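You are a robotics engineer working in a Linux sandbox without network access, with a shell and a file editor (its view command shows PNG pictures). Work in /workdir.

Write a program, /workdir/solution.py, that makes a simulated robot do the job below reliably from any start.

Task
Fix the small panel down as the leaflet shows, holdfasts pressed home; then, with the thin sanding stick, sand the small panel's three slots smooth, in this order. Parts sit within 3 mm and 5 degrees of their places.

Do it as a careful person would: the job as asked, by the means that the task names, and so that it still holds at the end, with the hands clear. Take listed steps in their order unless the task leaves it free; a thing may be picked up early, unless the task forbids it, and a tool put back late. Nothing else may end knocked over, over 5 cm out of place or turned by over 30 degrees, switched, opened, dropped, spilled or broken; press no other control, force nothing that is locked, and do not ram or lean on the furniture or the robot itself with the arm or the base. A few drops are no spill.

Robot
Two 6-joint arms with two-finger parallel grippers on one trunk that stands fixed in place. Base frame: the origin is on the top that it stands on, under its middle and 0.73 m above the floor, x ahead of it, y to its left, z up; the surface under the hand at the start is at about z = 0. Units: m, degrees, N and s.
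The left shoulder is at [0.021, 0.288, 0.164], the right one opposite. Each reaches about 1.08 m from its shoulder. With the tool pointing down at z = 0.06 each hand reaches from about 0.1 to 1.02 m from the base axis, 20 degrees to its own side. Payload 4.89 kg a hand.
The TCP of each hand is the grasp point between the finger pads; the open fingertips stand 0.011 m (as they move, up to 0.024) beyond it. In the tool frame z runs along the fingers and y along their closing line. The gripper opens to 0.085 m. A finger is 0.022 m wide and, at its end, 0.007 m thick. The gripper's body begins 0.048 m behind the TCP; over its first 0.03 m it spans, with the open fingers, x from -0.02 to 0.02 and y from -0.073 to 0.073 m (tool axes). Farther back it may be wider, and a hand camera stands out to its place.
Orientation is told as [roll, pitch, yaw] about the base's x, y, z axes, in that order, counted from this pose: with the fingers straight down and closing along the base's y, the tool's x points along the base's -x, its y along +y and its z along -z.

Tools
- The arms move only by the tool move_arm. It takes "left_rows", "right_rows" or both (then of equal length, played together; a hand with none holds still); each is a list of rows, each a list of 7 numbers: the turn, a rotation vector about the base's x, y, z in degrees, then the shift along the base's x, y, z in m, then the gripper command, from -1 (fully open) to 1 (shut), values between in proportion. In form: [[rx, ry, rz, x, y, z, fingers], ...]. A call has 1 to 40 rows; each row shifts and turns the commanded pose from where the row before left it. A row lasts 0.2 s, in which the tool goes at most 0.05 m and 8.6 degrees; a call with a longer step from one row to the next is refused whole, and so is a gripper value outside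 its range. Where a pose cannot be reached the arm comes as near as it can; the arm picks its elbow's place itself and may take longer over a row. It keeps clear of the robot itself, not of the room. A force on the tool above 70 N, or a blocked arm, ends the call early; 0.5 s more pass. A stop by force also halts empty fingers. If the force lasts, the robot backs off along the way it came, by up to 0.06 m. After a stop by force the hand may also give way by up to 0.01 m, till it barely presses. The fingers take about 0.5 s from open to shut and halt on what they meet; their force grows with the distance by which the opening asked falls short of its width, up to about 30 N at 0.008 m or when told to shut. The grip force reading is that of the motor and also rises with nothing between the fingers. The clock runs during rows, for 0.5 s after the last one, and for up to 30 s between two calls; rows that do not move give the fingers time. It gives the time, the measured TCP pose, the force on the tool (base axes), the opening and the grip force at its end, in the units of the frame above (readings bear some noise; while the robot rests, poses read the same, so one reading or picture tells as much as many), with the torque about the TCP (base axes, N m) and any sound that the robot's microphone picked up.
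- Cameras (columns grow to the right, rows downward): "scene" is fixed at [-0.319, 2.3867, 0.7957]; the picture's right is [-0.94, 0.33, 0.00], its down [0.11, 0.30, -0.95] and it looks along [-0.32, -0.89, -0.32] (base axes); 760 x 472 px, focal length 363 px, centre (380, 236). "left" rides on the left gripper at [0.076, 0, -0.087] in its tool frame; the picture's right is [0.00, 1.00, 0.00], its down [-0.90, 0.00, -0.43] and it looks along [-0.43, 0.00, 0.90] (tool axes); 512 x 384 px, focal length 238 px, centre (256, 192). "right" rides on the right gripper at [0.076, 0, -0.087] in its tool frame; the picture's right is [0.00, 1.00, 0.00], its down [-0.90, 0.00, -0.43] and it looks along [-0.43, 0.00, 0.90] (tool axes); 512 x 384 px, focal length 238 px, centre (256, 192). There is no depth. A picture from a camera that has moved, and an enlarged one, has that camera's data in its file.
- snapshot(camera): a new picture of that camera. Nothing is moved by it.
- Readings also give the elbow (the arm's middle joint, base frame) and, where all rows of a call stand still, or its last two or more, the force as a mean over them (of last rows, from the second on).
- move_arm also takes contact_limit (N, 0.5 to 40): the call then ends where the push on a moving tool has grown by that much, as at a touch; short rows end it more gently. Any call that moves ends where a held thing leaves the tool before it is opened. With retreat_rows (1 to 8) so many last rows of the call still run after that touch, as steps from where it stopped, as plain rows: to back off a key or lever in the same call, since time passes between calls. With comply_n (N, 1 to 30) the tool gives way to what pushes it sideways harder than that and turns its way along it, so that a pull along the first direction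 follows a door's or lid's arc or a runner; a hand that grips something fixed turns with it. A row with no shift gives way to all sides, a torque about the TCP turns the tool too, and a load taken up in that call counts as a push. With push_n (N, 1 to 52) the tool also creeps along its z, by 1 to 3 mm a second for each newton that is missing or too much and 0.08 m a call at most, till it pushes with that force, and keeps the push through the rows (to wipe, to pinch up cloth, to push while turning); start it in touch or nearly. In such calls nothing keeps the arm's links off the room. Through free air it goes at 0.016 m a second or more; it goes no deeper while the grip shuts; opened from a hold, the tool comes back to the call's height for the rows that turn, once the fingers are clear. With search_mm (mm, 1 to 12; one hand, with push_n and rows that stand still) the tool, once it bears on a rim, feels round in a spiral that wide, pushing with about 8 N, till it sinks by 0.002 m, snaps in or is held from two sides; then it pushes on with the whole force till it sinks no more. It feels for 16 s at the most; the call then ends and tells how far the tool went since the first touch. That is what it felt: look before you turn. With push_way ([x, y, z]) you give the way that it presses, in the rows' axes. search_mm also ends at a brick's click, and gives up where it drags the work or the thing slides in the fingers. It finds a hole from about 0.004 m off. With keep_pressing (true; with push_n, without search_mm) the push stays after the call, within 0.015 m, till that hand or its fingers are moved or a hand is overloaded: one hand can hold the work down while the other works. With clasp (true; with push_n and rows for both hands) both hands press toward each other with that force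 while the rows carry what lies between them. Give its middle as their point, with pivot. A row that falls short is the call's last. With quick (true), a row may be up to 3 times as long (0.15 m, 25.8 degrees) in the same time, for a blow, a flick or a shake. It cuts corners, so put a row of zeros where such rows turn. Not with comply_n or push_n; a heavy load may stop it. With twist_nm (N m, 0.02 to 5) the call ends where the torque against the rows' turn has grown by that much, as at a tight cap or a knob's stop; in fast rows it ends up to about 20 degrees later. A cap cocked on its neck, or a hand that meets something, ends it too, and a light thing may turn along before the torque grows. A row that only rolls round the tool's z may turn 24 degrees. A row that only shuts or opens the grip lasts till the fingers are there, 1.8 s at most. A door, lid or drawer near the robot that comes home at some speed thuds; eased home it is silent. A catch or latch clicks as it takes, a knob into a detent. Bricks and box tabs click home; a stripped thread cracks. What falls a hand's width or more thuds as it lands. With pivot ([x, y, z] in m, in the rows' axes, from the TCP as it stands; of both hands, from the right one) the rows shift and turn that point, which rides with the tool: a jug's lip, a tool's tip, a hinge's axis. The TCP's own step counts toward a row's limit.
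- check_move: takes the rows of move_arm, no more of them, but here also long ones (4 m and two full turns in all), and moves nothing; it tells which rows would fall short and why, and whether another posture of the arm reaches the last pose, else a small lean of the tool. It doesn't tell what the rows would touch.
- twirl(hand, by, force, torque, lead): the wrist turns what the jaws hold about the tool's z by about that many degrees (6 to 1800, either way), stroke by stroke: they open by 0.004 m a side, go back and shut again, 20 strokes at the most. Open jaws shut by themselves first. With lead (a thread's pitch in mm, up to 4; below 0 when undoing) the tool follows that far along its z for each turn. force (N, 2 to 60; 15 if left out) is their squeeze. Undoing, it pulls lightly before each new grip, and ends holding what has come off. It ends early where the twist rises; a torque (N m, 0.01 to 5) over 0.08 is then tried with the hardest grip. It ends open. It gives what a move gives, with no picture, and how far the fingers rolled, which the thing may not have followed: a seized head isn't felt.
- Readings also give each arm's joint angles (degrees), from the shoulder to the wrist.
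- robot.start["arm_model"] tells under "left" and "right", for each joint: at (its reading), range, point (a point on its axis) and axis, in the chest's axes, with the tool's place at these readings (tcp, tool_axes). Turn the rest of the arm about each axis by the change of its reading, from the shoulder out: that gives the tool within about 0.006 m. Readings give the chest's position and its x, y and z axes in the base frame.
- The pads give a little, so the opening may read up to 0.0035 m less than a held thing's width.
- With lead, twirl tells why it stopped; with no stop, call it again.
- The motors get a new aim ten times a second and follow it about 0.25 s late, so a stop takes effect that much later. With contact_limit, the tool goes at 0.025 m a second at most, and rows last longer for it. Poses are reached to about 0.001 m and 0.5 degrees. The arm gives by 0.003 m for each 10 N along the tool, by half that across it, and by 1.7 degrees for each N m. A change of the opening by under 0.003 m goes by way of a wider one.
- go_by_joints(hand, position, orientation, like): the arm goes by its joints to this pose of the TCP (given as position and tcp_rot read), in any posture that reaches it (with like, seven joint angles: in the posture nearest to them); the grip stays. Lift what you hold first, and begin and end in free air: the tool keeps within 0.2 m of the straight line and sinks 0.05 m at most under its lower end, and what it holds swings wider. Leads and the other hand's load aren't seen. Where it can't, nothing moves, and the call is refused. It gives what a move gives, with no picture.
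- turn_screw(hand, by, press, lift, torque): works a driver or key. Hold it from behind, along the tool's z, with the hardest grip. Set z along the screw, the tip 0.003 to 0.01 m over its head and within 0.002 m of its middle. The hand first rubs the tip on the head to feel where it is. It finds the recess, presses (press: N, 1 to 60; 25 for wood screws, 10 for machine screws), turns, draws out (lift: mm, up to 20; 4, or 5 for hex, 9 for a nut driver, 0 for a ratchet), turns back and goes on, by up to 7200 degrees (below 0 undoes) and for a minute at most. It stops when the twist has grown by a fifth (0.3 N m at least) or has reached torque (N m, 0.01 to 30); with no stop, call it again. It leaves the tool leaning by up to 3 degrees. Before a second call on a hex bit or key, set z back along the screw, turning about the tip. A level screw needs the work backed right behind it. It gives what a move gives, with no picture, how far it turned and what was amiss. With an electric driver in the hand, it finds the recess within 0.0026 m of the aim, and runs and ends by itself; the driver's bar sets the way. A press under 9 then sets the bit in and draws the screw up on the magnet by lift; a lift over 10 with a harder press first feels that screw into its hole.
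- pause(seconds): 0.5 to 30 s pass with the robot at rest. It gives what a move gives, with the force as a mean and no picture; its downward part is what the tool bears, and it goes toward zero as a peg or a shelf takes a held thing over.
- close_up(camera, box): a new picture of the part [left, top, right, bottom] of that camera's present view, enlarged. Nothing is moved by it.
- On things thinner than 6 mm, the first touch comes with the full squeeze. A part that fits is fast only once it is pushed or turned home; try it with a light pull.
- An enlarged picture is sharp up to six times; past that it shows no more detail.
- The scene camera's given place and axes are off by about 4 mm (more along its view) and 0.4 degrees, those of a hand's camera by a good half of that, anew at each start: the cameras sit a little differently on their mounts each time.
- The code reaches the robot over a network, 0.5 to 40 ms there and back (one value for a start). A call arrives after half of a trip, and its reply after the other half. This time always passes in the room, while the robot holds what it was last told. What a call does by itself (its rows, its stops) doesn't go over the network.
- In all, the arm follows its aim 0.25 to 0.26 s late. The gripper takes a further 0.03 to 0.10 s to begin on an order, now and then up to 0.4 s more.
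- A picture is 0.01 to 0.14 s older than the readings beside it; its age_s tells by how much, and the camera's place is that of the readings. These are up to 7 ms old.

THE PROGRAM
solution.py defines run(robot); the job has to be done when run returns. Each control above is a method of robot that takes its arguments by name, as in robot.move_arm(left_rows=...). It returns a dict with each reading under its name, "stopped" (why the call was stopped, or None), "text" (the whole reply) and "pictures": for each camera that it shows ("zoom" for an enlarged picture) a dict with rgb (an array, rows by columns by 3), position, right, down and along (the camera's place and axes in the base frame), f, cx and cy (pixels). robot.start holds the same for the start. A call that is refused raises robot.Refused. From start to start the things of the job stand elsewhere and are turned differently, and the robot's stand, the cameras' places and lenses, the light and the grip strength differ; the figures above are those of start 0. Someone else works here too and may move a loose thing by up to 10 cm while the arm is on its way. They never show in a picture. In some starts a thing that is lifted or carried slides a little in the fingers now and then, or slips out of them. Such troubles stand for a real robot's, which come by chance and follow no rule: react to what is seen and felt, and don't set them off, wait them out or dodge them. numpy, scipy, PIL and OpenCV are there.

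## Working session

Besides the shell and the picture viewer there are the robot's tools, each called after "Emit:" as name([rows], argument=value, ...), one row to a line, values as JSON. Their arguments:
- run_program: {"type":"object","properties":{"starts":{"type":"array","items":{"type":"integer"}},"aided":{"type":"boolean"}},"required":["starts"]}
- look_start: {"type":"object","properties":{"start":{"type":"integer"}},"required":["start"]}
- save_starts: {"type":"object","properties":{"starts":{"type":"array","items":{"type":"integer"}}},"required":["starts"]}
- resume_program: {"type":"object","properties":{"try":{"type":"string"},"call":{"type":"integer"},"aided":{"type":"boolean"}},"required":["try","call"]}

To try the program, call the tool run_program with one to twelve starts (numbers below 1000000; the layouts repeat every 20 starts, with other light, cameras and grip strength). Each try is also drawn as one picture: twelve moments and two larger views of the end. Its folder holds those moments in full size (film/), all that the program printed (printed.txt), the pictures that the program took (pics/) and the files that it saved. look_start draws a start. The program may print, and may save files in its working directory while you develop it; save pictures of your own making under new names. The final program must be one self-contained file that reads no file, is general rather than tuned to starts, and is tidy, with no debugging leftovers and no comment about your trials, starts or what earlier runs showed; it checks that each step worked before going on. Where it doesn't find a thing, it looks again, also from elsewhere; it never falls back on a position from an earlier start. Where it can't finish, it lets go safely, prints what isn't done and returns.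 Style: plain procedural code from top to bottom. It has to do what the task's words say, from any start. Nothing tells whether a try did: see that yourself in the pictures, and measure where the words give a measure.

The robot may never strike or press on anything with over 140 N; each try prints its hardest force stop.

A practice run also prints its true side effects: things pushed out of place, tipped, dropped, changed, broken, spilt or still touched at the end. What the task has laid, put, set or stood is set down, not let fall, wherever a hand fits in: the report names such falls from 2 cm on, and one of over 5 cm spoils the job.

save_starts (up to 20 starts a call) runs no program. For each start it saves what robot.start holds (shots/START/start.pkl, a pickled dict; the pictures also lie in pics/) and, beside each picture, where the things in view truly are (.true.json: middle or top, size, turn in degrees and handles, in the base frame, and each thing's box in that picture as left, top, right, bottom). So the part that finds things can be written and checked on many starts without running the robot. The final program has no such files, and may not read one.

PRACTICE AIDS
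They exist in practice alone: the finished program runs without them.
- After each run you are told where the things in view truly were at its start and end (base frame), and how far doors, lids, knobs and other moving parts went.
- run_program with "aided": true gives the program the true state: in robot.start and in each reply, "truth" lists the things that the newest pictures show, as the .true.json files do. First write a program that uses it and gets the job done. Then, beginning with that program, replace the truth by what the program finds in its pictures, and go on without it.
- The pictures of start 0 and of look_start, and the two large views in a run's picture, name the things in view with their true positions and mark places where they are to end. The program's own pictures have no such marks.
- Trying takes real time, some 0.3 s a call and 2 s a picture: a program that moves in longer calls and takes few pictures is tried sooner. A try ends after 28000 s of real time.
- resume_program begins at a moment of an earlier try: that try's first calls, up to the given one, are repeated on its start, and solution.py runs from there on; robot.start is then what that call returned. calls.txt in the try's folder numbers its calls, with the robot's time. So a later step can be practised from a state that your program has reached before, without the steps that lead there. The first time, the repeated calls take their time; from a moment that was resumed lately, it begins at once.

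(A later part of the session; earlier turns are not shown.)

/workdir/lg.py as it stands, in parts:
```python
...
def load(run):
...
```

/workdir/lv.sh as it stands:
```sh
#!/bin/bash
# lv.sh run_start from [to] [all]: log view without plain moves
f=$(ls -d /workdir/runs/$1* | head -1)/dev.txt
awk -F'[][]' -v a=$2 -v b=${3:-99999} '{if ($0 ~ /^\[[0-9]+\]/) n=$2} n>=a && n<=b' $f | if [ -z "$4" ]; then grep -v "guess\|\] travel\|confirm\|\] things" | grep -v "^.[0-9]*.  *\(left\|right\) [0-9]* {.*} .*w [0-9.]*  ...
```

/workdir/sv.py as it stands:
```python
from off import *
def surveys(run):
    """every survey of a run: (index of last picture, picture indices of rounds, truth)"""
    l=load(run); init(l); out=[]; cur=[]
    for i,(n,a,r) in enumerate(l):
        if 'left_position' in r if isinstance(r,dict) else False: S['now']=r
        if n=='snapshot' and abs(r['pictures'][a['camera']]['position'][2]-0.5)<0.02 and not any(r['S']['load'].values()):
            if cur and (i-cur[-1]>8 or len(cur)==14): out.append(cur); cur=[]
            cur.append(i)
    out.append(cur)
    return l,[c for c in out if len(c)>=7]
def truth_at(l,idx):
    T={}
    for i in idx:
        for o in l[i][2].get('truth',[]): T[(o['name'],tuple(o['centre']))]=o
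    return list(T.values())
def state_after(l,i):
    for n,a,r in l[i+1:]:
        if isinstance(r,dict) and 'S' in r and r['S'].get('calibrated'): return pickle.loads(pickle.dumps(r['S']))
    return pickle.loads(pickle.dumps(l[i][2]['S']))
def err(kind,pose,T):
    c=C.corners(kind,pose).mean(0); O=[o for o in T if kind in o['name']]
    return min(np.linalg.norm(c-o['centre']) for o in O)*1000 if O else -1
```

Emit:
run_program(starts=[30,34,39,51,43,45,48,52,55,56,58,42], aided=true)

```text
start 30: the program ran to its end; ended at 1543 s after 1025 calls; force stops 0; side effects: none; picture: runs/028_start30/film.png
truly, at the start (base frame, m): bearer block middle [0.219, -0.103, 0.032], turned -89.0 degrees; bearer block middle [0.261, -0.331, 0.032], turned 164.0 degrees; small panel middle [0.374, 0.492, 0.01], turned 71.0 degrees; holdfast middle [0.456, -0.41, 0.009], turned 158.0 degrees; holdfast middle [0.604, -0.216, 0.009], turned -134.0 degrees; thin sanding stick middle [0.454, -0.155, 0.108], turned 64.0 degrees; leaflet middle [0.663, 0.164, 0.133], turned -92.0 degrees; leaflet middle [0.644, -0.725, 0.133], turned -90.0 degrees; tool stand middle [0.441, -0.229, 0.025], turned -91.0 degrees
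truly, at the end (base frame, m): bearer block middle [0.315, 0.206, 0.057], turned 90.0 degrees; bearer block middle [0.315, -0.012, 0.057], turned -90.0 degrees; small panel middle [0.316, 0.098, 0.085], turned -90.0 degrees; holdfast middle [0.394, 0.196, 0.067], turned -90.0 degrees; holdfast middle [0.394, -0.002, 0.067], turned -91.0 degrees; thin sanding stick middle [0.453, -0.154, 0.108], turned -68.0 degrees
Trying again, because the right hand did not get through: DROPPED.
Trying again, because the right hand did not get through: DROPPED.
Trying again, because the left hand did not get through: DROPPED.
Trying again, because the right hand did not get through: DROPPED.
Trying again, because the left hand was stopped: DROPPED.
Trying again, because the fingers touched something on their way to the stick's head.
The panel is fixed down, its slots are smooth and the stick is back in its stand.

start 34: the program ran to its end; ended at 1382 s after 885 calls; force stops 1, the hardest at 70 N; side effects: none; picture: runs/028_start34/film.png
truly, at the start (base frame, m): bearer block middle [0.185, -0.249, 0.032], turned 75.0 degrees; small panel middle [0.313, 0.466, 0.01], turned 173.0 degrees; holdfast middle [0.563, -0.299, 0.009], turned 157.0 degrees; holdfast middle [0.501, -0.014, 0.009], turned -15.0 degrees; thin sanding stick middle [0.457, -0.18, 0.108], turned 56.0 degrees; leaflet middle [0.661, 0.194, 0.133], turned -91.0 degrees; tool stand middle [0.434, -0.252, 0.025], turned -99.0 degrees; leaflet middle [0.644, -0.725, 0.133], turned -90.0 degrees
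truly, at the end (base frame, m): bearer block middle [0.315, -0.012, 0.057], turned -90.0 degrees; bearer block middle [0.315, 0.206, 0.057], turned 90.0 degrees; small panel middle [0.316, 0.098, 0.085], turned -90.0 degrees; holdfast middle [0.394, 0.196, 0.067], turned -89.0 degrees; holdfast middle [0.394, -0.002, 0.067], turned -90.0 degrees; thin sanding stick middle [0.457, -0.179, 0.108], turned 87.0 degrees; tool stand middle [0.433, -0.252, 0.025], turned -99.0 degrees
Trying again, because the right hand did not get through: DROPPED.
Trying again, because the right hand did not get through: DROPPED.
Trying again, because the left hand did not get through: stopped in row 9 (left hand): the held thing left the tool; the commanded pose is now the measured one.
Trying again, because the left hand did not get through: DROPPED.
Trying again, because the left hand did not get through: DROPPED.
Trying again, because the right hand did not get through: DROPPED.
Trying again, because the right hand was stopped: stopped in row 2 (right hand): the force on the tool passed its limit at 70 N (the readings are from after the stop); the commanded pose is now the measured one.
The panel is fixed down, its slots are smooth and the stick is back in its stand.

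start 39: the program ran to its end; ended at 1135 s after 755 calls; force stops 0; side effects: none; picture: runs/028_start39/film.png
truly, at the start (base frame, m): bearer block middle [0.258, -0.217, 0.032], turned -103.0 degrees; bearer block middle [0.2, -0.34, 0.032], turned 63.0 degrees; small panel middle [0.314, 0.327, 0.01], turned -162.0 degrees; holdfast middle [0.521, 0.034, 0.009], turned 9.0 degrees; holdfast middle [0.375, -0.45, 0.009], turned -30.0 degrees; thin sanding stick middle [0.555, -0.229, 0.108], turned 61.0 degrees; tool stand middle [0.538, -0.303, 0.025], turned -94.0 degrees; leaflet middle [0.664, 0.037, 0.133], turned -90.0 degrees
truly, at the end (base frame, m): bearer block middle [0.315, 0.106, 0.057], turned 90.0 degrees; bearer block middle [0.315, -0.112, 0.057], turned -90.0 degrees; small panel middle [0.316, -0.002, 0.085], turned 90.0 degrees; holdfast middle [0.394, -0.102, 0.067], turned -91.0 degrees; holdfast middle [0.394, 0.096, 0.067], turned -91.0 degrees; thin sanding stick middle [0.555, -0.228, 0.108], turned -149.0 degrees; tool stand middle [0.538, -0.302, 0.025], turned -94.0 degrees
Trying again, because the right hand did not get through: DROPPED.
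Trying again, because the right hand did not get through: DROPPED.
Trying again, because the left hand did not get through: DROPPED.
Trying again, because the right hand did not get through: DROPPED.
Trying again, because the left hand did not get through: DROPPED.
The panel is fixed down, its slots are smooth and the stick is back in its stand.

start 51: the program ran to its end; ended at 2206 s after 1161 calls; force stops 0; side effects: none; picture: runs/028_start51/film.png
truly, at the start (base frame, m): bearer block middle [0.312, -0.361, 0.032], turned -84.0 degrees; bearer block middle [0.355, -0.483, 0.032], turned -99.0 degrees; small panel middle [0.27, 0.248, 0.01], turned 173.0 degrees; holdfast middle [0.52, -0.128, 0.009], turned -38.0 degrees; holdfast middle [0.371, -0.309, 0.013], turned 95.0 degrees; thin sanding stick middle [0.517, -0.33, 0.108], turned 64.0 degrees; leaflet middle [0.675, -0.077, 0.133], turned -90.0 degrees; tool stand middle [0.504, -0.405, 0.025], turned -91.0 degrees
truly, at the end (base frame, m): bearer block middle [0.315, -0.212, 0.057], turned -90.0 degrees; bearer block middle [0.315, 0.006, 0.057], turned 90.0 degrees; small panel middle [0.315, -0.102, 0.085], turned -90.0 degrees; holdfast middle [0.394, -0.202, 0.067], turned -90.0 degrees; holdfast middle [0.394, -0.004, 0.067], turned -91.0 degrees; thin sanding stick middle [0.516, -0.329, 0.108], turned 18.0 degrees; tool stand middle [0.503, -0.404, 0.025], turned -90.0 degrees
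Trying again, because the right hand did not get through: DROPPED.
Trying again, because the right hand did not get through: DROPPED.
Trying again, because the left hand did not get through: DROPPED.
Trying again, because the left hand did not get through: DROPPED.
Trying again, because not found: holdfast.
Trying again, because not found: holdfast.
Trying again, because not found: holdfast.
Trying again, because not found: holdfast.
Trying again, because the holdfast is not where it was.
Trying again, because the holdfast is not where it was.
Trying again, because the holdfast is not where it was.
The panel is fixed down, its slots are smooth and the stick is back in its stand.

start 43: the program ran to its end; ended at 1285 s after 839 calls; force stops 0; side effects: none; picture: runs/028_start43/film.png
truly, at the start (base frame, m): bearer block middle [0.222, -0.11, 0.032], turned -84.0 degrees; bearer block middle [0.117, -0.264, 0.032], turned 104.0 degrees; small panel middle [0.296, 0.461, 0.01], turned -38.0 degrees; holdfast middle [0.531, -0.392, 0.009], turned 88.0 degrees; thin sanding stick middle [0.511, -0.108, 0.108], turned 56.0 degrees; leaflet middle [0.654, 0.162, 0.133], turned -85.0 degrees; tool stand middle [0.487, -0.18, 0.025], turned -99.0 degrees; leaflet middle [0.644, -0.725, 0.133], turned -90.0 degrees
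truly, at the end (base frame, m): bearer block middle [0.315, 0.206, 0.057], turned 90.0 degrees; bearer block middle [0.315, -0.012, 0.057], turned -90.0 degrees; small panel middle [0.316, 0.098, 0.085], turned -90.0 degrees; holdfast middle [0.394, -0.002, 0.067], turned -89.0 degrees; holdfast middle [0.394, 0.196, 0.067], turned -90.0 degrees; thin sanding stick middle [0.51, -0.108, 0.108], turned 91.0 degrees
Trying again, because the right hand did not get through: DROPPED.
Trying again, because the right hand did not get through: DROPPED.
Trying again, because the right hand was stopped: DROPPED.
Trying again, because the left hand was stopped: DROPPED.
The panel is fixed down, its slots are smooth and the stick is back in its stand.

start 45: the program ran to its end; ended at 1431 s after 862 calls; force stops 0; side effects: none; picture: runs/028_start45/film.png
truly, at the start (base frame, m): bearer block middle [0.281, -0.125, 0.032], turned -92.0 degrees; bearer block middle [0.173, -0.287, 0.032], turned 54.0 degrees; small panel middle [0.439, 0.471, 0.01], turned 83.0 degrees; holdfast middle [0.507, 0.069, 0.009], turned 164.0 degrees; holdfast middle [0.568, -0.309, 0.009], turned 6.0 degrees; thin sanding stick middle [0.458, -0.149, 0.108], turned 65.0 degrees; tool stand middle [0.446, -0.224, 0.025], turned -90.0 degrees; leaflet middle [0.63, 0.058, 0.133], turned -86.0 degrees
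truly, at the end (base frame, m): bearer block middle [0.315, 0.206, 0.057], turned 90.0 degrees; bearer block middle [0.315, -0.012, 0.057], turned -90.0 degrees; small panel middle [0.315, 0.098, 0.085], turned -90.0 degrees; holdfast middle [0.394, -0.002, 0.067], turned -90.0 degrees; holdfast middle [0.394, 0.196, 0.067], turned -90.0 degrees; thin sanding stick middle [0.457, -0.15, 0.108], turned 38.0 degrees
Trying again, because the block is not where it was.
Trying again, because the right hand did not get through: DROPPED.
Trying again, because the holdfast is not where it was.
Trying again, because the holdfast is not where it was.
Trying again, because the right hand was stopped: DROPPED.
Trying again, because the right hand did not get through: DROPPED.
The panel is fixed down, its slots are smooth and the stick is back in its stand.

start 48: the program ran to its end; ended at 1566 s after 1015 calls; force stops 0; side effects: none; picture: runs/028_start48/film.png
truly, at the start (base frame, m): bearer block middle [0.166, -0.276, 0.032], turned -138.0 degrees; small panel middle [0.293, 0.386, 0.01], turned -8.0 degrees; holdfast middle [0.577, -0.15, 0.009], turned 21.0 degrees; holdfast middle [0.4, -0.13, 0.009], turned 84.0 degrees; thin sanding stick middle [0.506, -0.178, 0.108], turned -9.0 degrees; leaflet middle [0.615, 0.236, 0.133], turned -87.0 degrees; tool stand middle [0.464, -0.241, 0.025], turned -115.0 degrees
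truly, at the end (base frame, m): bearer block middle [0.315, 0.206, 0.057], turned 90.0 degrees; bearer block middle [0.315, -0.012, 0.057], turned -90.0 degrees; small panel middle [0.316, 0.098, 0.085], turned -90.0 degrees; holdfast middle [0.394, 0.196, 0.067], turned -90.0 degrees; holdfast middle [0.394, -0.002, 0.067], turned -89.0 degrees; thin sanding stick middle [0.506, -0.178, 0.108], turned 115.0 degrees; tool stand middle [0.464, -0.241, 0.025], turned -115.0 degrees
Trying again, because the right hand did not get through: stopped in row 8 (right hand): the held thing left the tool; the commanded pose is now the measured one.
Trying again, because the left hand did not get through: DROPPED.
Trying again, because the block is not where it was.
Trying again, because the right hand did not get through: DROPPED.
Trying again, because the left hand did not get through: DROPPED.
Trying again, because the right hand did not get through: DROPPED.
Trying again, because the right hand was stopped: DROPPED.
The panel is fixed down, its slots are smooth and the stick is back in its stand.

start 52: the program ran to its end; ended at 1709 s after 1069 calls; force stops 0; side effects: none; picture: runs/028_start52/film.png
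truly, at the start (base frame, m): bearer block middle [0.086, -0.132, 0.032], turned -122.0 degrees; bearer block middle [0.367, -0.322, 0.032], turned -170.0 degrees; small panel middle [0.326, 0.324, 0.01], turned -31.0 degrees; holdfast middle [0.228, -0.42, 0.009], turned -3.0 degrees; holdfast middle [0.396, -0.486, 0.009], turned -70.0 degrees; thin sanding stick middle [0.564, -0.23, 0.108], turned 52.0 degrees; leaflet middle [0.631, 0.106, 0.133], turned -86.0 degrees; leaflet middle [0.644, -0.825, 0.133], turned -90.0 degrees; tool stand middle [0.536, -0.3, 0.025], turned -103.0 degrees
truly, at the end (base frame, m): bearer block middle [0.315, -0.112, 0.057], turned -90.0 degrees; bearer block middle [0.315, 0.106, 0.057], turned 90.0 degrees; small panel middle [0.316, -0.002, 0.085], turned -90.0 degrees; holdfast middle [0.394, -0.102, 0.067], turned -90.0 degrees; holdfast middle [0.394, 0.096, 0.067], turned -89.0 degrees; thin sanding stick middle [0.565, -0.229, 0.108], turned 10.0 degrees; tool stand middle [0.536, -0.3, 0.025], turned -103.0 degrees
Trying again, because the right hand did not get through: stopped in row 36 (right hand): the held thing left the tool; the commanded pose is now the measured one.
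Trying again, because the left hand did not get through: DROPPED.
Trying again, because the right hand did not get through: DROPPED.
Trying again, because the right hand did not get through: DROPPED.
Trying again, because the fingers touched something on their way to the holdfast.
Trying again, because the left hand has no free way.
Trying again, because the left hand cannot reach that far.
Trying again, because the left hand cannot reach that far.
Trying again, because the right hand was stopped: DROPPED.
Trying again, because the right hand did not get through: DROPPED.
The panel is fixed down, its slots are smooth and the stick is back in its stand.

start 55: the program ran to its end; ended at 1788 s after 1118 calls; force stops 2, the hardest at 98 N; side effects: none; picture: runs/028_start55/film.png
truly, at the start (base frame, m): bearer block middle [0.292, -0.15, 0.032], turned -60.0 degrees; bearer block middle [0.123, -0.278, 0.032], turned -92.0 degrees; small panel middle [0.344, 0.464, 0.01], turned 156.0 degrees; holdfast middle [0.453, 0.073, 0.034], turned 73.0 degrees; holdfast middle [0.459, -0.403, 0.009], turned 68.0 degrees; thin sanding stick middle [0.522, -0.129, 0.108], turned 56.0 degrees; leaflet middle [0.663, 0.14, 0.133], turned -94.0 degrees; tool stand middle [0.498, -0.201, 0.025], turned -99.0 degrees; leaflet middle [0.644, -0.725, 0.133], turned -90.0 degrees
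truly, at the end (base frame, m): bearer block middle [0.315, 0.206, 0.057], turned 90.0 degrees; bearer block middle [0.315, -0.012, 0.057], turned -90.0 degrees; small panel middle [0.316, 0.098, 0.085], turned -90.0 degrees; holdfast middle [0.394, 0.196, 0.067], turned -90.0 degrees; holdfast middle [0.394, -0.002, 0.067], turned -91.0 degrees; thin sanding stick middle [0.541, -0.129, 0.108], turned -68.0 degrees
Trying again, because the right hand did not get through: DROPPED.
Trying again, because the block is not where it was.
Trying again, because the left hand did not get through: DROPPED.
Trying again, because the left hand did not get through: DROPPED.
Trying again, because the left hand did not get through: stopped in row 4 (left hand): the force on the tool passed its limit at 97 N (the readings are from after the stop); the commanded pose is now the measured one.
Trying again, because the panel has slipped out of the fingers.
Trying again, because the left hand did not get through: stopped in row 4 (left hand): the force on the tool passed its limit at 98 N (the readings are from after the stop); the commanded pose is now the measured one.
Trying again, because the right hand did not get through: DROPPED.
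Trying again, because the fingers touched something on their way to the stick.
Trying again, because the fingers touched something on their way to the stick.
Trying again, because the fingers touched something on their way to the stick.
Trying again, because the fingers did not get hold of the stick.
Trying again, because the right hand did not get through: DROPPED.
The panel is fixed down, its slots are smooth and the stick is back in its stand.

start 56: the program ran to its end; ended at 1180 s after 735 calls; force stops 0; side effects: none; picture: runs/028_start56/film.png
truly, at the start (base frame, m): bearer block middle [0.205, -0.19, 0.032], turned -82.0 degrees; bearer block middle [0.278, -0.341, 0.032], turned 18.0 degrees; small panel middle [0.333, 0.407, 0.01], turned 105.0 degrees; holdfast middle [0.448, 0.001, 0.009], turned -127.0 degrees; holdfast middle [0.515, -0.389, 0.009], turned -88.0 degrees; thin sanding stick middle [0.403, -0.171, 0.108], turned 67.0 degrees; leaflet middle [0.622, 0.075, 0.133], turned -92.0 degrees; tool stand middle [0.394, -0.246, 0.025], turned -88.0 degrees
truly, at the end (base frame, m): bearer block middle [0.352, -0.256, 0.082], turned 92.0 degrees; bearer block middle [0.281, -0.349, 0.032], turned 17.0 degrees; small panel middle [0.333, 0.407, 0.01], turned 105.0 degrees; holdfast middle [0.448, 0.001, 0.009], turned -127.0 degrees; holdfast middle [0.515, -0.389, 0.009], turned -88.0 degrees; thin sanding stick middle [0.403, -0.171, 0.108], turned 1.0 degrees; tool stand middle [0.394, -0.246, 0.025], turned -88.0 degrees
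Trying again, because the right hand did not get through: stopped in row 9 (right hand): the held thing left the tool; the commanded pose is now the measured one.
Trying again, because the right hand did not get through: DROPPED.
Trying again, because the right hand did not get through: stopped in row 10 (right hand): the held thing left the tool; the commanded pose is now the measured one.
Trying again, because the right hand did not get through: DROPPED.
Trying again, because not found: stand.
Trying again, because not found: stand.
Trying again, because not found: stand.
Trying again, because not found: stand.
Trying again, because not found: stand.
Trying again, because not found: stand.
Trying again, because not found: stand.
Not done: putting the blocks on their pins, laying the panel on the blocks, pressing both holdfasts home, sanding the slots smooth.

start 58: the program ran to its end; ended at 924 s after 588 calls; force stops 0; side effects: none; picture: runs/028_start58/film.png
truly, at the start (base frame, m): bearer block middle [0.38, -0.114, 0.032], turned -90.0 degrees; small panel middle [0.343, 0.414, 0.01], turned -23.0 degrees; holdfast middle [0.568, -0.313, 0.009], turned 117.0 degrees; thin sanding stick middle [0.563, -0.122, 0.108], turned -51.0 degrees; leaflet middle [0.656, 0.241, 0.133], turned -89.0 degrees; tool stand middle [0.553, -0.197, 0.025], turned -89.0 degrees; leaflet middle [0.644, -0.725, 0.133], turned -90.0 degrees
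truly, at the end (base frame, m): bearer block middle [0.315, 0.206, 0.057], turned 90.0 degrees; bearer block middle [0.315, -0.012, 0.057], turned -90.0 degrees; small panel middle [0.315, 0.098, 0.085], turned -90.0 degrees; holdfast middle [0.394, 0.196, 0.067], turned -90.0 degrees; holdfast middle [0.394, -0.002, 0.067], turned -89.0 degrees; thin sanding stick middle [0.565, -0.122, 0.108], turned 137.0 degrees
Trying again, because the block is not between the fingers.
Trying again, because the right hand did not get through: DROPPED.
The panel is fixed down, its slots are smooth and the stick is back in its stand.

start 42: the program ran to its end; ended at 1340 s after 840 calls; force stops 0; side effects: none; picture: runs/028_start42/film.png
truly, at the start (base frame, m): bearer block middle [0.267, -0.115, 0.032], turned -92.0 degrees; bearer block middle [0.142, -0.259, 0.032], turned 112.0 degrees; small panel middle [0.301, 0.469, 0.01], turned 84.0 degrees; holdfast middle [0.473, -0.366, 0.009], turned 50.0 degrees; holdfast middle [0.576, -0.288, 0.009], turned -150.0 degrees; thin sanding stick middle [0.475, -0.152, 0.108], turned -131.0 degrees; leaflet middle [0.579, 0.19, 0.133], turned -83.0 degrees; tool stand middle [0.49, -0.226, 0.025], turned -70.0 degrees
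truly, at the end (base frame, m): bearer block middle [0.315, 0.206, 0.057], turned 90.0 degrees; bearer block middle [0.315, -0.012, 0.057], turned -90.0 degrees; small panel middle [0.316, 0.098, 0.085], turned -90.0 degrees; holdfast middle [0.394, 0.196, 0.067], turned -89.0 degrees; holdfast middle [0.394, -0.002, 0.067], turned -90.0 degrees; thin sanding stick middle [0.475, -0.151, 0.108], turned 53.0 degrees
Trying again, because the block is not where it was.
Trying again, because the right hand did not get through: DROPPED.
Trying again, because the right hand did not get through: DROPPED.
Trying again, because the left hand did not get through: DROPPED.
Trying again, because the left hand did not get through: DROPPED.
Trying again, because the right hand did not get through: DROPPED.
The panel is fixed down, its slots are smooth and the stick is back in its stand.
```

```bash
cd /workdir; grep -n "passed its limit" runs/028_start34/dev.txt | head -2 | cut -c1-40; N=$(grep "passed its limit" runs/028_start34/dev.txt | head -1 | sed 's/^\[\([0-9]*\)\].*/\1/'); ./lv.sh 028_start34 $((N-6)) $((N+1)) all | cut -c1-150; for N in $(grep "passed its limit" runs/028_start55/dev.txt | grep -v TROUBLE | sed 's/^\[\([0-9]*\)\].*/\1/'); do echo; ./lv.sh 028_start55 $((N-24)) $((N+8)) all | grep -v "left 3 {}\|guess\|confirm" | cut -c1-170; done
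```

```text
655:[556]     right 4 {} [ 0.4141 -0.002
656:[556] TROUBLE the right hand was sto
[550] right 3 {} [ 0.4131 -0.0023 0.1649] F [ 1. -0.4 1.1] w 0.0001 
[551] right 3 {} [ 0.4117 -0.0023 0.1649] F [0.2 0.7 0.5] w 0.0001 
[553] right 7 {'contact_limit': 4.0} [ 0.4139 -0.0021 0.153 ] F [ 0.1 0.1 -0.4] w 0.0001 ['heard: snap', "stopped in row 5 right hand: contact's line,
[554] right 10 {'push_n': 30} [ 0.414 -0.0021 0.1523] F [-6.2 -5.1 30.8] w 0.0001 
[556] right 4 {} [ 0.4141 -0.0021 0.1524] F [-0.4 -0.4 2.3] w 0.0001 ['stops so far: 1, the hardest at 70 N', 'stopped in row 2 right hand: the force 
[556] TROUBLE the right hand was stopped: stopped in row 2 right hand: the force on the tool passed its limit at 70 N the readings are from after the 
[557] left 4 {} [0.4169 0.1935 0.1454] F [0.2 0.1 1. ] w 0.085 ['stops so far: 1, the hardest at 70 N']

[330] right 12 {} [ 0.5575 -0.1699 0.4012] F [ 0. -0.3 0.3] w 0.0855 
[331] things ['board', [0.3352, 0.097 , 0.025 ], -0.0, 0, 'leaflet', [ 0.6451, -0.7267, 0. ], 0.2, 0, 'leaflet 2', [0.6632, 0.139 , 0. ], -4.0, 0, 'stand', [ 0.4977, -0.2
[331] grasp 'holdfast 2', 'right', [-0., 0., -1.], [-0.0026, 0.0213, 0.072 ], 0.034 0.019
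[331] grasp 'holdfast', 'right', [-0., -0., -1.], [-0.0026, 0.0213, 0.072 ], 0.034 0.019
[331] STEP 'set_part', 'panel',
[331] grasp 'panel', 'left', [ 0.0085, 0.3375, -0.9413], [-0. , 0.033 , 0.0251], 0.054 0.0186
[331] grasp 'panel', 'left', [ 0.0085, 0.3375, -0.9413], [-0. , 0.033 , 0.0251], 0.054 0.0186
[332] travel right [ 0.398 -0.48 0.4001] margin 0.03 rows 10 top 0.4010896951391436 ends 0.09160003230585145 0.2415391767533045
[333] right 12 {} [ 0.3998 -0.4813 0.4001] F [ 0.1 -0.4 0.4] w 0.0855 
[334] travel left [0.3149 0.1712 0.1964] margin 0.03 rows 11 top 0.3824915015508949 ends 0.22186050298558718 0.11715181318626115
[335] left 13 {} [0.3142 0.171 0.1954] F [ 0.5 -0.7 0.1] w 0.0852 
[336] check panel 0.85 [-0.0428, 0.1601, 0.0874], [-0.0003, -0.0008, -0.001 ]
[337] left 4 {} [0.3142 0.171 0.1953] F [ 0.4 0.2 -0.4] w 0.0544 
[343] left 20 {'contact_limit': 4.0} [0.3154 0.2013 0.1109] F [ 0.5 -0.2 -1. ] w 0.0544 
[348] before closing 0.67
[349] left 4 {} [0.3161 0.2007 0.1105] F [1.1 4.3 0.2] w 0.0438 
[351] left 5 {} [0.3163 0.2008 0.1361] F [ 1.3 1.6 -4.7] w 0.0438 
[352] in hand panel 0.63 [-0.1365, 0.0131, -0.2755], [-0.0001, -0.0009, 0.0001]
[353] travel left [0.3159 0.1305 0.1446] margin 0.03 rows 6 top 0.16 ends -0.0051684602155996975 0.06199838407192218
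[354] left 8 {} [0.3225 0.192 0.1689] F [ 0.6 0.4 -0.9] w 0.0423 ['stops so far: 1, the hardest at 97 N', 'stopped in row 4 left hand: the force on the tool passed its li
[354] TROUBLE the left hand did not get through: stopped in row 4 left hand: the force on the tool passed its limit at 97 N the readings are from after the stop
[355] right 4 {} [ 0.4 -0.4812 0.4 ] F [ 0.1 -0.4 0.2] w 0.0855 ['stops so far: 1, the hardest at 97 N']
[355] lay down [0.36 0.48 0.0019]
[356] travel left [0.3314 0.4974 0.0605] margin 0.03 rows 11 top 0.1628 ends 0.03404526552853379 0.059053951304982845
[357] left 13 {} [0.331 0.4979 0.0624] F [ 0.6 -0.5 -0.3] w 0.0002 ['stops so far: 1, the hardest at 97 N']
[359] left 11 {'contact_limit': 6.0} [0.3314 0.4977 0.0242] F [ 0.1 -0.9 0.6] w 0.0002 ['stops so far: 1, the hardest at 97 N', "stopped in row 10 left hand: contact's li
[359] TROUBLE the panel has slipped out of the fingers
[360] left 4 {} [0.3316 0.4979 0.0241] F [0. 0.2 0.7] w 0.0247 ['stops so far: 1, the hardest at 97 N']

[386] travel right [ 0.558 -0.17 0.4001] margin 0.03 rows 10 top 0.4006396951391436 ends 0.152843994633296 0.09109666991331666
[387] right 12 {} [ 0.5582 -0.1688 0.3984] F [-0.2 0.1 -0.2] w 0.0855 ['stops so far: 1, the hardest at 97 N']
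[388] things ['board', [0.3352, 0.097 , 0.025 ], -0.0, 0, 'leaflet', [ 0.6451, -0.7267, 0. ], 0.2, 0, 'leaflet 2', [0.6633, 0.1397, 0. ], -4.0, 0, 'stand', [ 0.4977, -0.2
[388] grasp 'holdfast 2', 'right', [-0., 0., -1.], [-0.0026, 0.0213, 0.072 ], 0.034 0.019
[388] grasp 'holdfast', 'right', [ 0., 0., -1.], [-0.0026, 0.0213, 0.072 ], 0.034 0.019
[388] STEP 'set_part', 'panel',
[388] grasp 'panel', 'left', [ 0.0027, 0.3409, -0.9401], [-0. , -0.033 , 0.0251], 0.054 0.0186
[388] grasp 'panel', 'left', [ 0.0027, 0.3409, -0.9401], [-0. , -0.033 , 0.0251], 0.054 0.0186
[389] travel right [ 0.398 -0.48 0.4001] margin 0.03 rows 11 top 0.40009695139143586 ends 0.08903329659737613 0.2415391767533045
[390] right 13 {} [ 0.3966 -0.481 0.401 ] F [-0.1 1. 0.6] w 0.0855 ['stops so far: 1, the hardest at 97 N']
[391] travel left [0.3302 0.1009 0.1709] margin 0.03 rows 13 top 0.3813603930963812 ends 0.21932131840859947 0.08857347368991665
[392] left 15 {} [0.3306 0.1022 0.172 ] F [-0.6 -0.6 0.9] w 0.0854 ['stops so far: 1, the hardest at 97 N']
[393] check panel 0.74 [-0.0496, -0.5699, -0.1555], [-0.0006, 0. , -0.001 ]
[394] left 4 {} [0.3306 0.1023 0.172 ] F [ 0.3 -0.6 -0.1] w 0.0545 ['stops so far: 1, the hardest at 97 N']
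[398] left 21 {'contact_limit': 4.0} [0.3311 0.13 0.0839] F [0.6 0.6 1. ] w 0.0545 ['stops so far: 1, the hardest at 97 N']
[403] before closing 0.63
[404] left 4 {} [0.3296 0.1315 0.0857] F [-0.3 -1.6 0.3] w 0.0441 ['stops so far: 1, the hardest at 97 N']
[406] left 5 {} [0.3289 0.1317 0.1116] F [-0.9 0.1 -4.5] w 0.0441 ['stops so far: 1, the hardest at 97 N']
[407] in hand panel 0.64 [0.0466, 0.1889, 0.1386], [-0.0001, -0.0008, 0.0007]
[408] travel left [0.3151 0.0646 0.1446] margin 0.03 rows 4 top 0.14461671411010352 ends -0.0004307548967855193 0.061998384071922236
[409] left 6 {} [0.3277 0.1231 0.14 ] F [ 1.1 -1.3 -1. ] w 0.0081 ['stops so far: 2, the hardest at 98 N', 'stopped in row 4 left hand: the force on the tool passed its l
[409] TROUBLE the left hand did not get through: stopped in row 4 left hand: the force on the tool passed its limit at 98 N the readings are from after the stop
[410] left 4 {} [0.3277 0.1233 0.1398] F [ 0.7 -1. 0.2] w 0.0247 ['stops so far: 2, the hardest at 98 N']
[413] left 20 {'contact_limit': 15.0} [0.3249 0.0977 0.2257] F [ 0.2 -0.2 1.3] w 0.0247 ['stops so far: 2, the hardest at 98 N']
[414] left 4 {} [0.325 0.0977 0.2256] F [-0.3 0.7 -0.1] w 0.0852 ['stops so far: 2, the hardest at 98 N']
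[415] right 4 {} [ 0.3966 -0.481 0.401 ] F [ 0.3 -0.5 -0.4] w 0.0855 ['stops so far: 2, the hardest at 98 N']
[416] travel left [0.418 0.42 0.4001] margin 0.03 rows 11 top 0.40009695139143586 ends 0.14076441947554258 0.2310966699133168
[417] left 13 {} [0.4191 0.4204 0.401 ] F [ 0.2 0.4 -0.4] w 0.0852 ['stops so far: 2, the hardest at 98 N']
```

```bash
cd /workdir && cat > t49.py <<'E'
# for each non-drop TROUBLE: true moves of things since the previous survey
import sys,re
from sv import *
for run in sys.argv[1:]:
    l=load('runs/'+run); L=open('runs/'+run+'/dev.txt').read().split('\n'); last=0
    for k,line in enumerate(L):
        m=re.match(r'\[(\d+)\] (things|TROUBLE)(.*)',line)
        if not m: continue
        i=int(m[1])
        if m[2]=='things': last=i; continue
        if 'DROPPED' in m[3] or 'left the tool' in m[3]: continue
        kind=[w for w in('block','panel','holdf','stick','stand') if w in m[3]]
        prev=[x for x in L[max(k-3,0):k] if '] check' in x or 'before closing' in x]
        f=lambda idx:sorted({(*np.rint(np.multiply(o['centre'],1000)).astype(int).tolist(),o['tilt']) for j in idx if isinstance(l[j][2],dict) for o in l[j][2].get('truth',[]) if kind and kind[0] in o['name']})
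        print(run[4:],i,m[3][:45],'|',re.sub(r'\s+',' ',prev[-1].split('(')[0]) if prev else '','| then',f(range(max(last-12,0),last+1)),'now',f([i]))
E
python3 t49.py 028_start45 028_start48 028_start55 028_start42 028_start58 028_start51 028_start52 028_start30 | cut -c1-260
```

```text
start45 88  the block is not where it was | [88] check block 2 0.0  | then [(173, -287, 32, 0), (281, -125, 32, 0)] now [(248, -311, 32, 0), (315, 206, 57, 0)]
start45 365  the holdfast is not where it was | [365] check holdfast 0.14  | then [(394, -2, 67, 0), (403, -145, 9, 90)] now [(394, -2, 67, 0), (404, -145, 9, 90)]
start45 451  the holdfast is not where it was | [451] check holdfast 0.1  | then [(394, -2, 67, 0), (404, -145, 9, 90)] now [(387, -146, 9, 90), (394, -2, 67, 0)]
start48 209  the block is not where it was | [209] check block 2 0.0  | then [(166, -276, 32, 0), (239, 43, 57, 0)] now [(228, -345, 32, 0), (315, 206, 57, 0)]
start55 141  the block is not where it was | [141] check block 2 0.05  | then [(123, -278, 32, 0), (292, -150, 32, 0)] now [(210, -247, 32, 0), (315, 206, 57, 0)]
start55 354  the left hand did not get through: stopped i |  | then [] now []
start55 359  the panel has slipped out of the fingers |  | then [(322, 176, 85, 20)] now [(330, 168, 82, 20)]
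start55 409  the left hand did not get through: stopped i |  | then [] now []
start55 755  the fingers touched something on their way t |  | then [(586, -98, 9, 90)] now [(577, -81, 9, 90)]
start55 796  the fingers touched something on their way t |  | then [(577, -81, 9, 90)] now [(577, -81, 9, 90)]
start55 842  the fingers touched something on their way t |  | then [(577, -81, 9, 90)] now [(577, -81, 9, 90)]
start55 907  the fingers did not get hold of the stick |  | then [(577, -81, 9, 90)] now [(349, -203, 142, 77)]
start42 88  the block is not where it was | [88] check block 0.0  | then [(142, -259, 32, 0), (267, -115, 32, 0)] now [(227, -255, 32, 0), (315, 206, 57, 0)]
start58 66  the block is not between the fingers | [66] before closing 0.1 | then [(115, -199, 32, 0), (380, -114, 32, 0)] now [(285, -121, 32, 0)]
start51 468  not found: holdfast |  | then [(374, -313, 13, 75), (520, -128, 9, 90)] now [(346, -389, 9, 90), (522, -129, 9, 90)]
start51 532  not found: holdfast |  | then [(374, -313, 13, 75), (520, -128, 9, 90)] now [(346, -389, 9, 90), (522, -129, 9, 90)]
start51 596  not found: holdfast |  | then [(374, -313, 13, 75), (520, -128, 9, 90)] now [(346, -389, 9, 90), (522, -129, 9, 90)]
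start51 660  not found: holdfast |  | then [(374, -313, 13, 75), (520, -128, 9, 90)] now [(346, -389, 9, 90), (522, -129, 9, 90)]
start51 822  the holdfast is not where it was | [822] check holdfast 0.15  | then [(346, -389, 9, 90), (522, -129, 9, 90)] now [(394, -4, 67, 0), (522, -130, 9, 90)]
start51 859  the holdfast is not where it was | [859] check holdfast 0.26  | then [(394, -4, 67, 0), (522, -130, 9, 90)] now [(394, -4, 67, 0), (522, -130, 9, 90)]
start51 896  the holdfast is not where it was | [896] check holdfast 0.42  | then [(394, -4, 67, 0), (522, -130, 9, 90)] now [(394, -4, 67, 0), (522, -130, 9, 90)]
start52 487  the fingers touched something on their way t |  | then [(228, -420, 9, 90), (391, -313, 9, 90)] now [(228, -420, 9, 90), (394, 96, 67, 0)]
start52 552  the left hand has no free way |  | then [] now []
start52 590  the left hand cannot reach that far |  | then [] now []
start52 633  the left hand cannot reach that far |  | then [] now []
start30 827  the fingers touched something on their way t |  | then [(362, 432, 9, 90)] now [(281, -195, 192, 90)]
```

```bash
cd /workdir && wc -l src/* && cat src/2_arm.py
```

```text
  142 src/1_shapes.py
  292 src/2_arm.py
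  492 src/3_vision.py
  182 src/4_survey.py
  476 src/5_handling.py
  354 src/6_job.py
 1938 total


# ---------------------------------------------------------------- the robot's own shape

OPEN = 0.085
WALL_X = 0.745
WRIST = 0.242  # the wrist centre lies so far behind the TCP
PADDING = 0.02  # shoulder and forearm need this much more room than they seem to fill
CAMERA_AT = np.array([0.076, 0.0, -0.087])


def fingertip(width):
    """How far the fingertips stand beyond the TCP at this opening."""
    return np.sqrt(0.0575 ** 2 - (width / 2 - 0.0055) ** 2) - 0.033


def chain(start, end, radius, count):
    return np.column_stack([np.linspace(start, end, count), np.full(count, radius)])


def balls_at(points):
    return np.column_stack([points, np.zeros(len(points))])


def gripper_balls(width):
    """Balls (x, y, z, radius) that fill the gripper, in the tool frame."""
    tip, half = fingertip(width), width / 2
    balls = [chain((0, 0, -0.115), (0, 0, -0.19), 0.04, 4), chain((0, -0.015, -0.071), (0, 0.015, -0.071), 0.023, 3),
             [[-0.042, 0, -0.102, 0.025], [0.081, 0, -0.098, 0.021], [0.052, 0, -0.115, 0.012]]]
    for s in (-1, 1):
        pad = s * (half + 0.004)
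        balls += [chain((x, pad, tip - 0.004), (x, pad, tip - 0.034), 0.004, 6) for x in (-0.007, 0, 0.007)]
        balls += [chain((0, s * (half + 0.007), tip - 0.012), (0, s * (half + 0.007), tip - 0.034), 0.007, 3),
                  chain((0, s * (half + 0.016), tip - 0.05), (0, s * (0.046 + half / 4), -0.078), 0.017, 4),
                  chain((0, s * (half + 0.008), tip - 0.055), (0, s * 0.013, -0.078), 0.018, 3)]
    return np.vstack(balls)


def arm_plane(hand, position, along):
    """Wrist centre, the arm's forward and inward directions and the axis of its second wrist joint."""
    wrist = position - WRIST * along
    out = (wrist - S["shoulder"][hand])[:2]
    bearing = np.arctan2(out[1], out[0]) + SIDE[hand] * np.arcsin(0.134 / max(np.linalg.norm(out), 0.135))
    forward = np.array([np.cos(bearing), np.sin(bearing), 0])
    inward = SIDE[hand] * np.array([np.sin(bearing), -np.cos(bearing), 0])
    return wrist, forward, inward, SIDE[hand] * unit(np.cross(inward, along))


def wrist_roll(hand, pose):
    """The last joint's angle at this tool pose."""
    axis = arm_plane(hand, pose[:3, 3], pose[:3, 2])[3]
    return SIDE[hand] * np.degrees(np.arctan2(-axis @ pose[:3, 1], -axis @ pose[:3, 0]))


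def pose_with_roll(hand, position, along, roll):
    axis = arm_plane(hand, position, along)[3]
    pose = shift(*position)
    pose[:3, :3] = np.column_stack([-axis, np.cross(axis, along), along])
    return pose @ turn(z=-SIDE[hand] * roll)


def arm_balls(hand, pose, width, padding=PADDING):
    """Balls that fill the hand and forearm, balls that fill the rest, and whether the joints allow the pose."""
    along, shoulder = pose[:3, 2], S["shoulder"][hand]
    wrist, forward, inward, axis = arm_plane(hand, pose[:3, 3], along)
    second = wrist - 0.1 * axis
    first = second - 0.127 * inward
    out, up = (first - shoulder) @ forward, first[2] - shoulder[2]
    bend = np.arccos(np.clip((out ** 2 + up ** 2 - 0.425 ** 2 - 0.392 ** 2) / (2 * 0.425 * 0.392), -1, 1))
    lean = np.arctan2(out, up) - np.arctan2(0.392 * np.sin(bend), 0.425 + 0.392 * np.cos(bend))
    elbow = shoulder + 0.425 * (np.sin(lean) * forward + [0, 0, np.cos(lean)])
    nod = np.degrees(lean + bend + np.arctan2(axis[2], axis @ forward))
    allowed = (15 < np.degrees(bend) < 157 and -60 < nod < 265 and -0.82 < along @ inward < 0.94
               and abs(wrist_roll(hand, pose)) < 173 and np.linalg.norm((wrist - shoulder)[:2]) > 0.19)
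    gripper = gripper_balls(width)
    gripper[:, :3] = apply(pose, gripper[:, :3])
    outer = np.vstack([gripper, chain(wrist + 0.03 * along, wrist - 0.03 * along, 0.044, 3),
                       chain(second - 0.025 * axis, wrist, 0.043, 5), chain(first - 0.02 * inward, second, 0.044, 6),
                       chain(first, elbow, 0.042 + padding, 12)])
    cap = [[*(shoulder + 0.19 * inward + 0.04 * (np.cos(a) * forward + [0, 0, np.sin(a)])), 0.026] for a in np.arange(10) * np.pi / 5]
    inner = np.vstack([chain(shoulder * [1, 1, 0], shoulder, 0.07, 4), cap,
                       chain(shoulder, shoulder + 0.16 * inward, 0.064, 5), [[*shoulder + 0.138 * inward, 0.052 + padding]],
                       chain(shoulder + 0.138 * inward, elbow + 0.138 * inward, 0.052, 11),
                       chain(elbow, elbow + 0.16 * inward, 0.06, 5)])
    return outer, inner, allowed


MAST = chain((0, 0, 0), (-0.04, 0, 0.9), 0.05, 20)


def gap(balls, others):
    return (np.linalg.norm(balls[:, None, :3] - others[:, :3], axis=2) - balls[:, 3:] - others[:, 3]).min()


def room_around(balls, ignore):
    """The least distance from these balls to the things on the bench and to the wall."""
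    room = WALL_X - (balls[:, 0] + balls[:, 3]).max()
    for name, pose in S["things"].items():
        near = balls[np.linalg.norm(balls[:, :3] - pose[:3, 3], axis=1) < 0.45]
        if name not in ignore and len(near):
            room = min(room, (depth_outside(kind_of(name), apply(inverse(pose), near[:, :3])) - near[:, 3]).min())
    return room


def robot_balls(hand, padding=PADDING):
    return np.vstack(arm_balls(hand, tool_pose(hand), grip_width(hand), padding)[:2])


def clearance(hand, pose, width, ignore=(), load=None, other=None):
    """The least distance that an arm and its load (name, pose in the hand) would keep from everything.
    The places of fingers and load are known better than the arm's, so their distances count for more."""
    outer, inner, allowed = arm_balls(hand, pose, width)
    if not allowed:
        return -1.0
    other = robot_balls(OTHER[hand]) if other is None else other
    fingers, bulky = outer[outer[:, 3] < 0.01], outer[outer[:, 3] > 0.01]
    room = min(3 * room_around(fingers, ignore), room_around(bulky, ignore), (bulky[:, 2] - bulky[:, 3]).min(),
               0.006 + 8 * (fingers[:, 2] - fingers[:, 3]).min(),
               gap(bulky[:-12], inner) - 0.01, gap(bulky, MAST) - 0.01, gap(np.vstack([bulky, inner]), other) - 0.01)
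    if load:
        points = balls_at(apply(pose @ load[1], SKIN[kind_of(load[0])]))
        room = min(room, 2 * room_around(points, ignore), 2 * points[:, 2].min(),
                   gap(points[::3], np.vstack([inner, MAST, other[other[:, 3] > 0.01]])) - 0.01)
    return room


# ---------------------------------------------------------------- moving

class Trouble(Exception):
    """A step did not go as it should."""


def call(control, **arguments):
    try:
        reply = getattr(S["robot"], control)(**arguments)
    except S["robot"].Refused as why:
        raise Trouble(f"the robot refused a call: {why}")
    if "left_position" in reply:
        S["now"] = reply
    return reply


def tool_pose(hand):
    pose = shift(*S["now"][hand + "_position"])
    pose[:3, :3] = Rotation.from_euler("xyz", S["now"][hand + "_tcp_rot"], degrees=True).as_matrix()
    return pose @ DOWN


def load_pose(hand):
    return tool_pose(hand) @ S["load"][hand][1]


def grip_width(hand):
    return S["now"][hand + "_grip_width"]


def force(hand):
    return np.array(S["now"][hand + "_contact_force"])


def rows_through(hand, start, poses):
    fingers = 1 - S["opening"][hand] / (OPEN / 2)
    return [[*map(float, np.concatenate(difference(a, b))), fingers] for a, b in zip([start] + poses, poses)]


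def play(hand, poses, rest=0, **options):
    """Takes the tool through these poses, one row each, then rests for some rows."""
    rows = rows_through(hand, tool_pose(hand), poses + poses[-1:] * rest)
    for first in range(0, len(rows), 40):
        reply = call("move_arm", **{hand + "_rows": rows[first:first + 40]}, **options)
        log("   ", hand, len(rows), options, tool_pose(hand)[:3, 3], "F", force(hand), "w", grip_width(hand), [line for line in reply["text"].split("\n") if not line.startswith(("clock", "left", "right", "chest"))] or "")
        if reply["stopped"]:
            break
    return reply


def line(start, goal, step=0.02):
    """Poses along the straight way from start to goal."""
    angle, way = difference(start, goal)
    count = int(max(np.linalg.norm(way) / step, np.linalg.norm(angle) / 5)) + 1
    return [shift(*(start[:3, 3] + way * t)) @ turn(*(angle * t)) @ shift(*-start[:3, 3]) @ start
            for t in np.arange(1, count + 1) / count]


def sweep(hand, start, goal):
    """Poses along the straight way from start to goal, with the wrist turning within its range."""
    rolls = wrist_roll(hand, start), wrist_roll(hand, goal)
    count = int(max(np.divide(apart(start, goal), (0.035, 7.5)).max(), abs(rolls[0] - rolls[1]) / 7.5)) + 1
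    while count < 200:
        poses = [pose_with_roll(hand, (1 - t) * start[:3, 3] + t * goal[:3, 3],
                                unit((1 - t) * start[:3, 2] + t * goal[:3, 2]), (1 - t) * rolls[0] + t * rolls[1])
                 for t in np.arange(1, count + 1) / count]
        excess = max(np.divide(apart(a, b), (0.035, 7.5)).max() for a, b in zip([start] + poses, poses))
        if excess <= 1:
            return poses
        count = int(count * excess) + 1
    return None


def within_reach(hand, poses):
    rows = rows_through(hand, tool_pose(hand), poses[::-(len(poses) // 40 + 1)][::-1])
    return hand + " hand would fall short" not in call("check_move", **{hand + "_rows": rows})


def go_straight(hand, goal, step, **options):
    """Takes the tool straight to the goal, if the arm can follow. Tells why it was stopped, if it was."""
    poses = line(tool_pose(hand), goal, step)
    if apart(tool_pose(hand), goal)[0] > 0.005 and not within_reach(hand, poses):
        raise Trouble(f"the {hand} hand cannot reach that far")
    return play(hand, poses, rest=2, **options)["stopped"]


def straight(hand, goal, step=0.012):
    stopped = go_straight(hand, goal, step)
    if stopped:
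        raise Trouble(f"the {hand} hand was stopped: {stopped}")


def guarded(hand, goal, limit=6.0, step=0.005):
    """Goes straight towards the goal until something is touched. Tells how much of the way is left."""
    go_straight(hand, goal, step, contact_limit=limit)
    return apart(tool_pose(hand), goal)[0]


def set_opening(hand, width):
    S["opening"][hand] = width
    play(hand, [tool_pose(hand)], rest=3)
    return grip_width(hand)


def settle(hand, goal):
    """A short straight move, corrected until the readings agree with the goal."""
    for _ in range(4):
        if "leant on" in S["now"]["text"]:
            raise Trouble(f"the {hand} arm has touched something")
        straight(hand, goal, 0.02)
        if np.less(apart(tool_pose(hand), goal), (0.0005, 0.25)).all():
            break


def raised(pose, height):
    return shift(z=max(height - pose[2, 3], 0)) @ pose


def way_out(pose, is_free):
    """A pose close by that can be reached from this one, and from which the hand can rise."""
    for distance, rise, bearing in [(0, 0, 0), *itertools.product((0.04, 0.08, 0.13), (0.03, 0.005), (0, 1, -1, 2, -2, 4))]:
        out = shift(distance * np.cos(bearing * np.pi / 4), distance * np.sin(bearing * np.pi / 4), rise) @ pose
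        if is_free(line(pose, out) + line(out, raised(out, 0.24), 0.03)):
            return out
    return pose


def routes(hand, start, goal, is_free):
    """Ways from start to goal, the low and direct ones first."""
    roll = (wrist_roll(hand, start) + wrist_roll(hand, goal)) / 2
    middle = (start[1, 3] + goal[1, 3]) / 2
    first, last = way_out(start, is_free), way_out(goal, is_free)
    for via in (None, (0.34, middle), (0.42, middle), (0.38, start[1, 3]), (0.36, 0.3 * SIDE[hand]), (0.25, 0.0)):
        for height in (0, 0.1, 0.13, 0.16, 0.19, 0.22, 0.25, 0.28, 0.31, 0.35, 0.41):
            if 0 < height <= min(start[2, 3], goal[2, 3]):
                continue
            stops = [start, first, raised(first, height), raised(last, height), last, goal]
            if via:
                place = np.array([*via, max(height, (start[2, 3] + goal[2, 3]) / 2)])
                stops.insert(3, pose_with_roll(hand, place, np.array([0, 0, -1.0]), roll))
            legs = [sweep(hand, a, b) for a, b in zip(stops, stops[1:]) if not np.allclose(a, b)]
            if None not in legs:
                yield sum(legs, []) or [goal]


def travel(hand, goal):
    """Takes a hand to a pose by a way that keeps clear of everything."""
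    start, other = tool_pose(hand), robot_balls(OTHER[hand])

    def room(pose):
        return clearance(hand, pose, grip_width(hand), load=S["load"][hand], other=other)

    def is_free(poses):
        """Near the two ends, the way need not be roomier than they are."""
        return all(room(pose) > min([margin] + [there - 0.003 + growth * apart(pose, end)[0] for end, there in ends]) for pose in poses)

    ends = [(end, room(end)) for end in (start, goal)]
    for margin, growth in ((0.03, 0.25), (0.015, 0.1), (0.005, 0.03)):
        for poses in routes(hand, start, goal, is_free):
            if is_free(poses) and within_reach(hand, poses):
                log("travel", hand, goal[:3, 3], "margin", margin, "rows", len(poses), "top", max(p[2, 3] for p in poses), "ends", ends[0][1], ends[1][1])
                stopped = play(hand, poses, rest=2)["stopped"]
                if stopped or not np.less(apart(tool_pose(hand), goal), (0.012, 4)).all():
                    raise Trouble(f"the {hand} hand did not get through: {stopped or 'it fell short'}")
                return
    raise Trouble(f"the {hand} hand has no free way")
```

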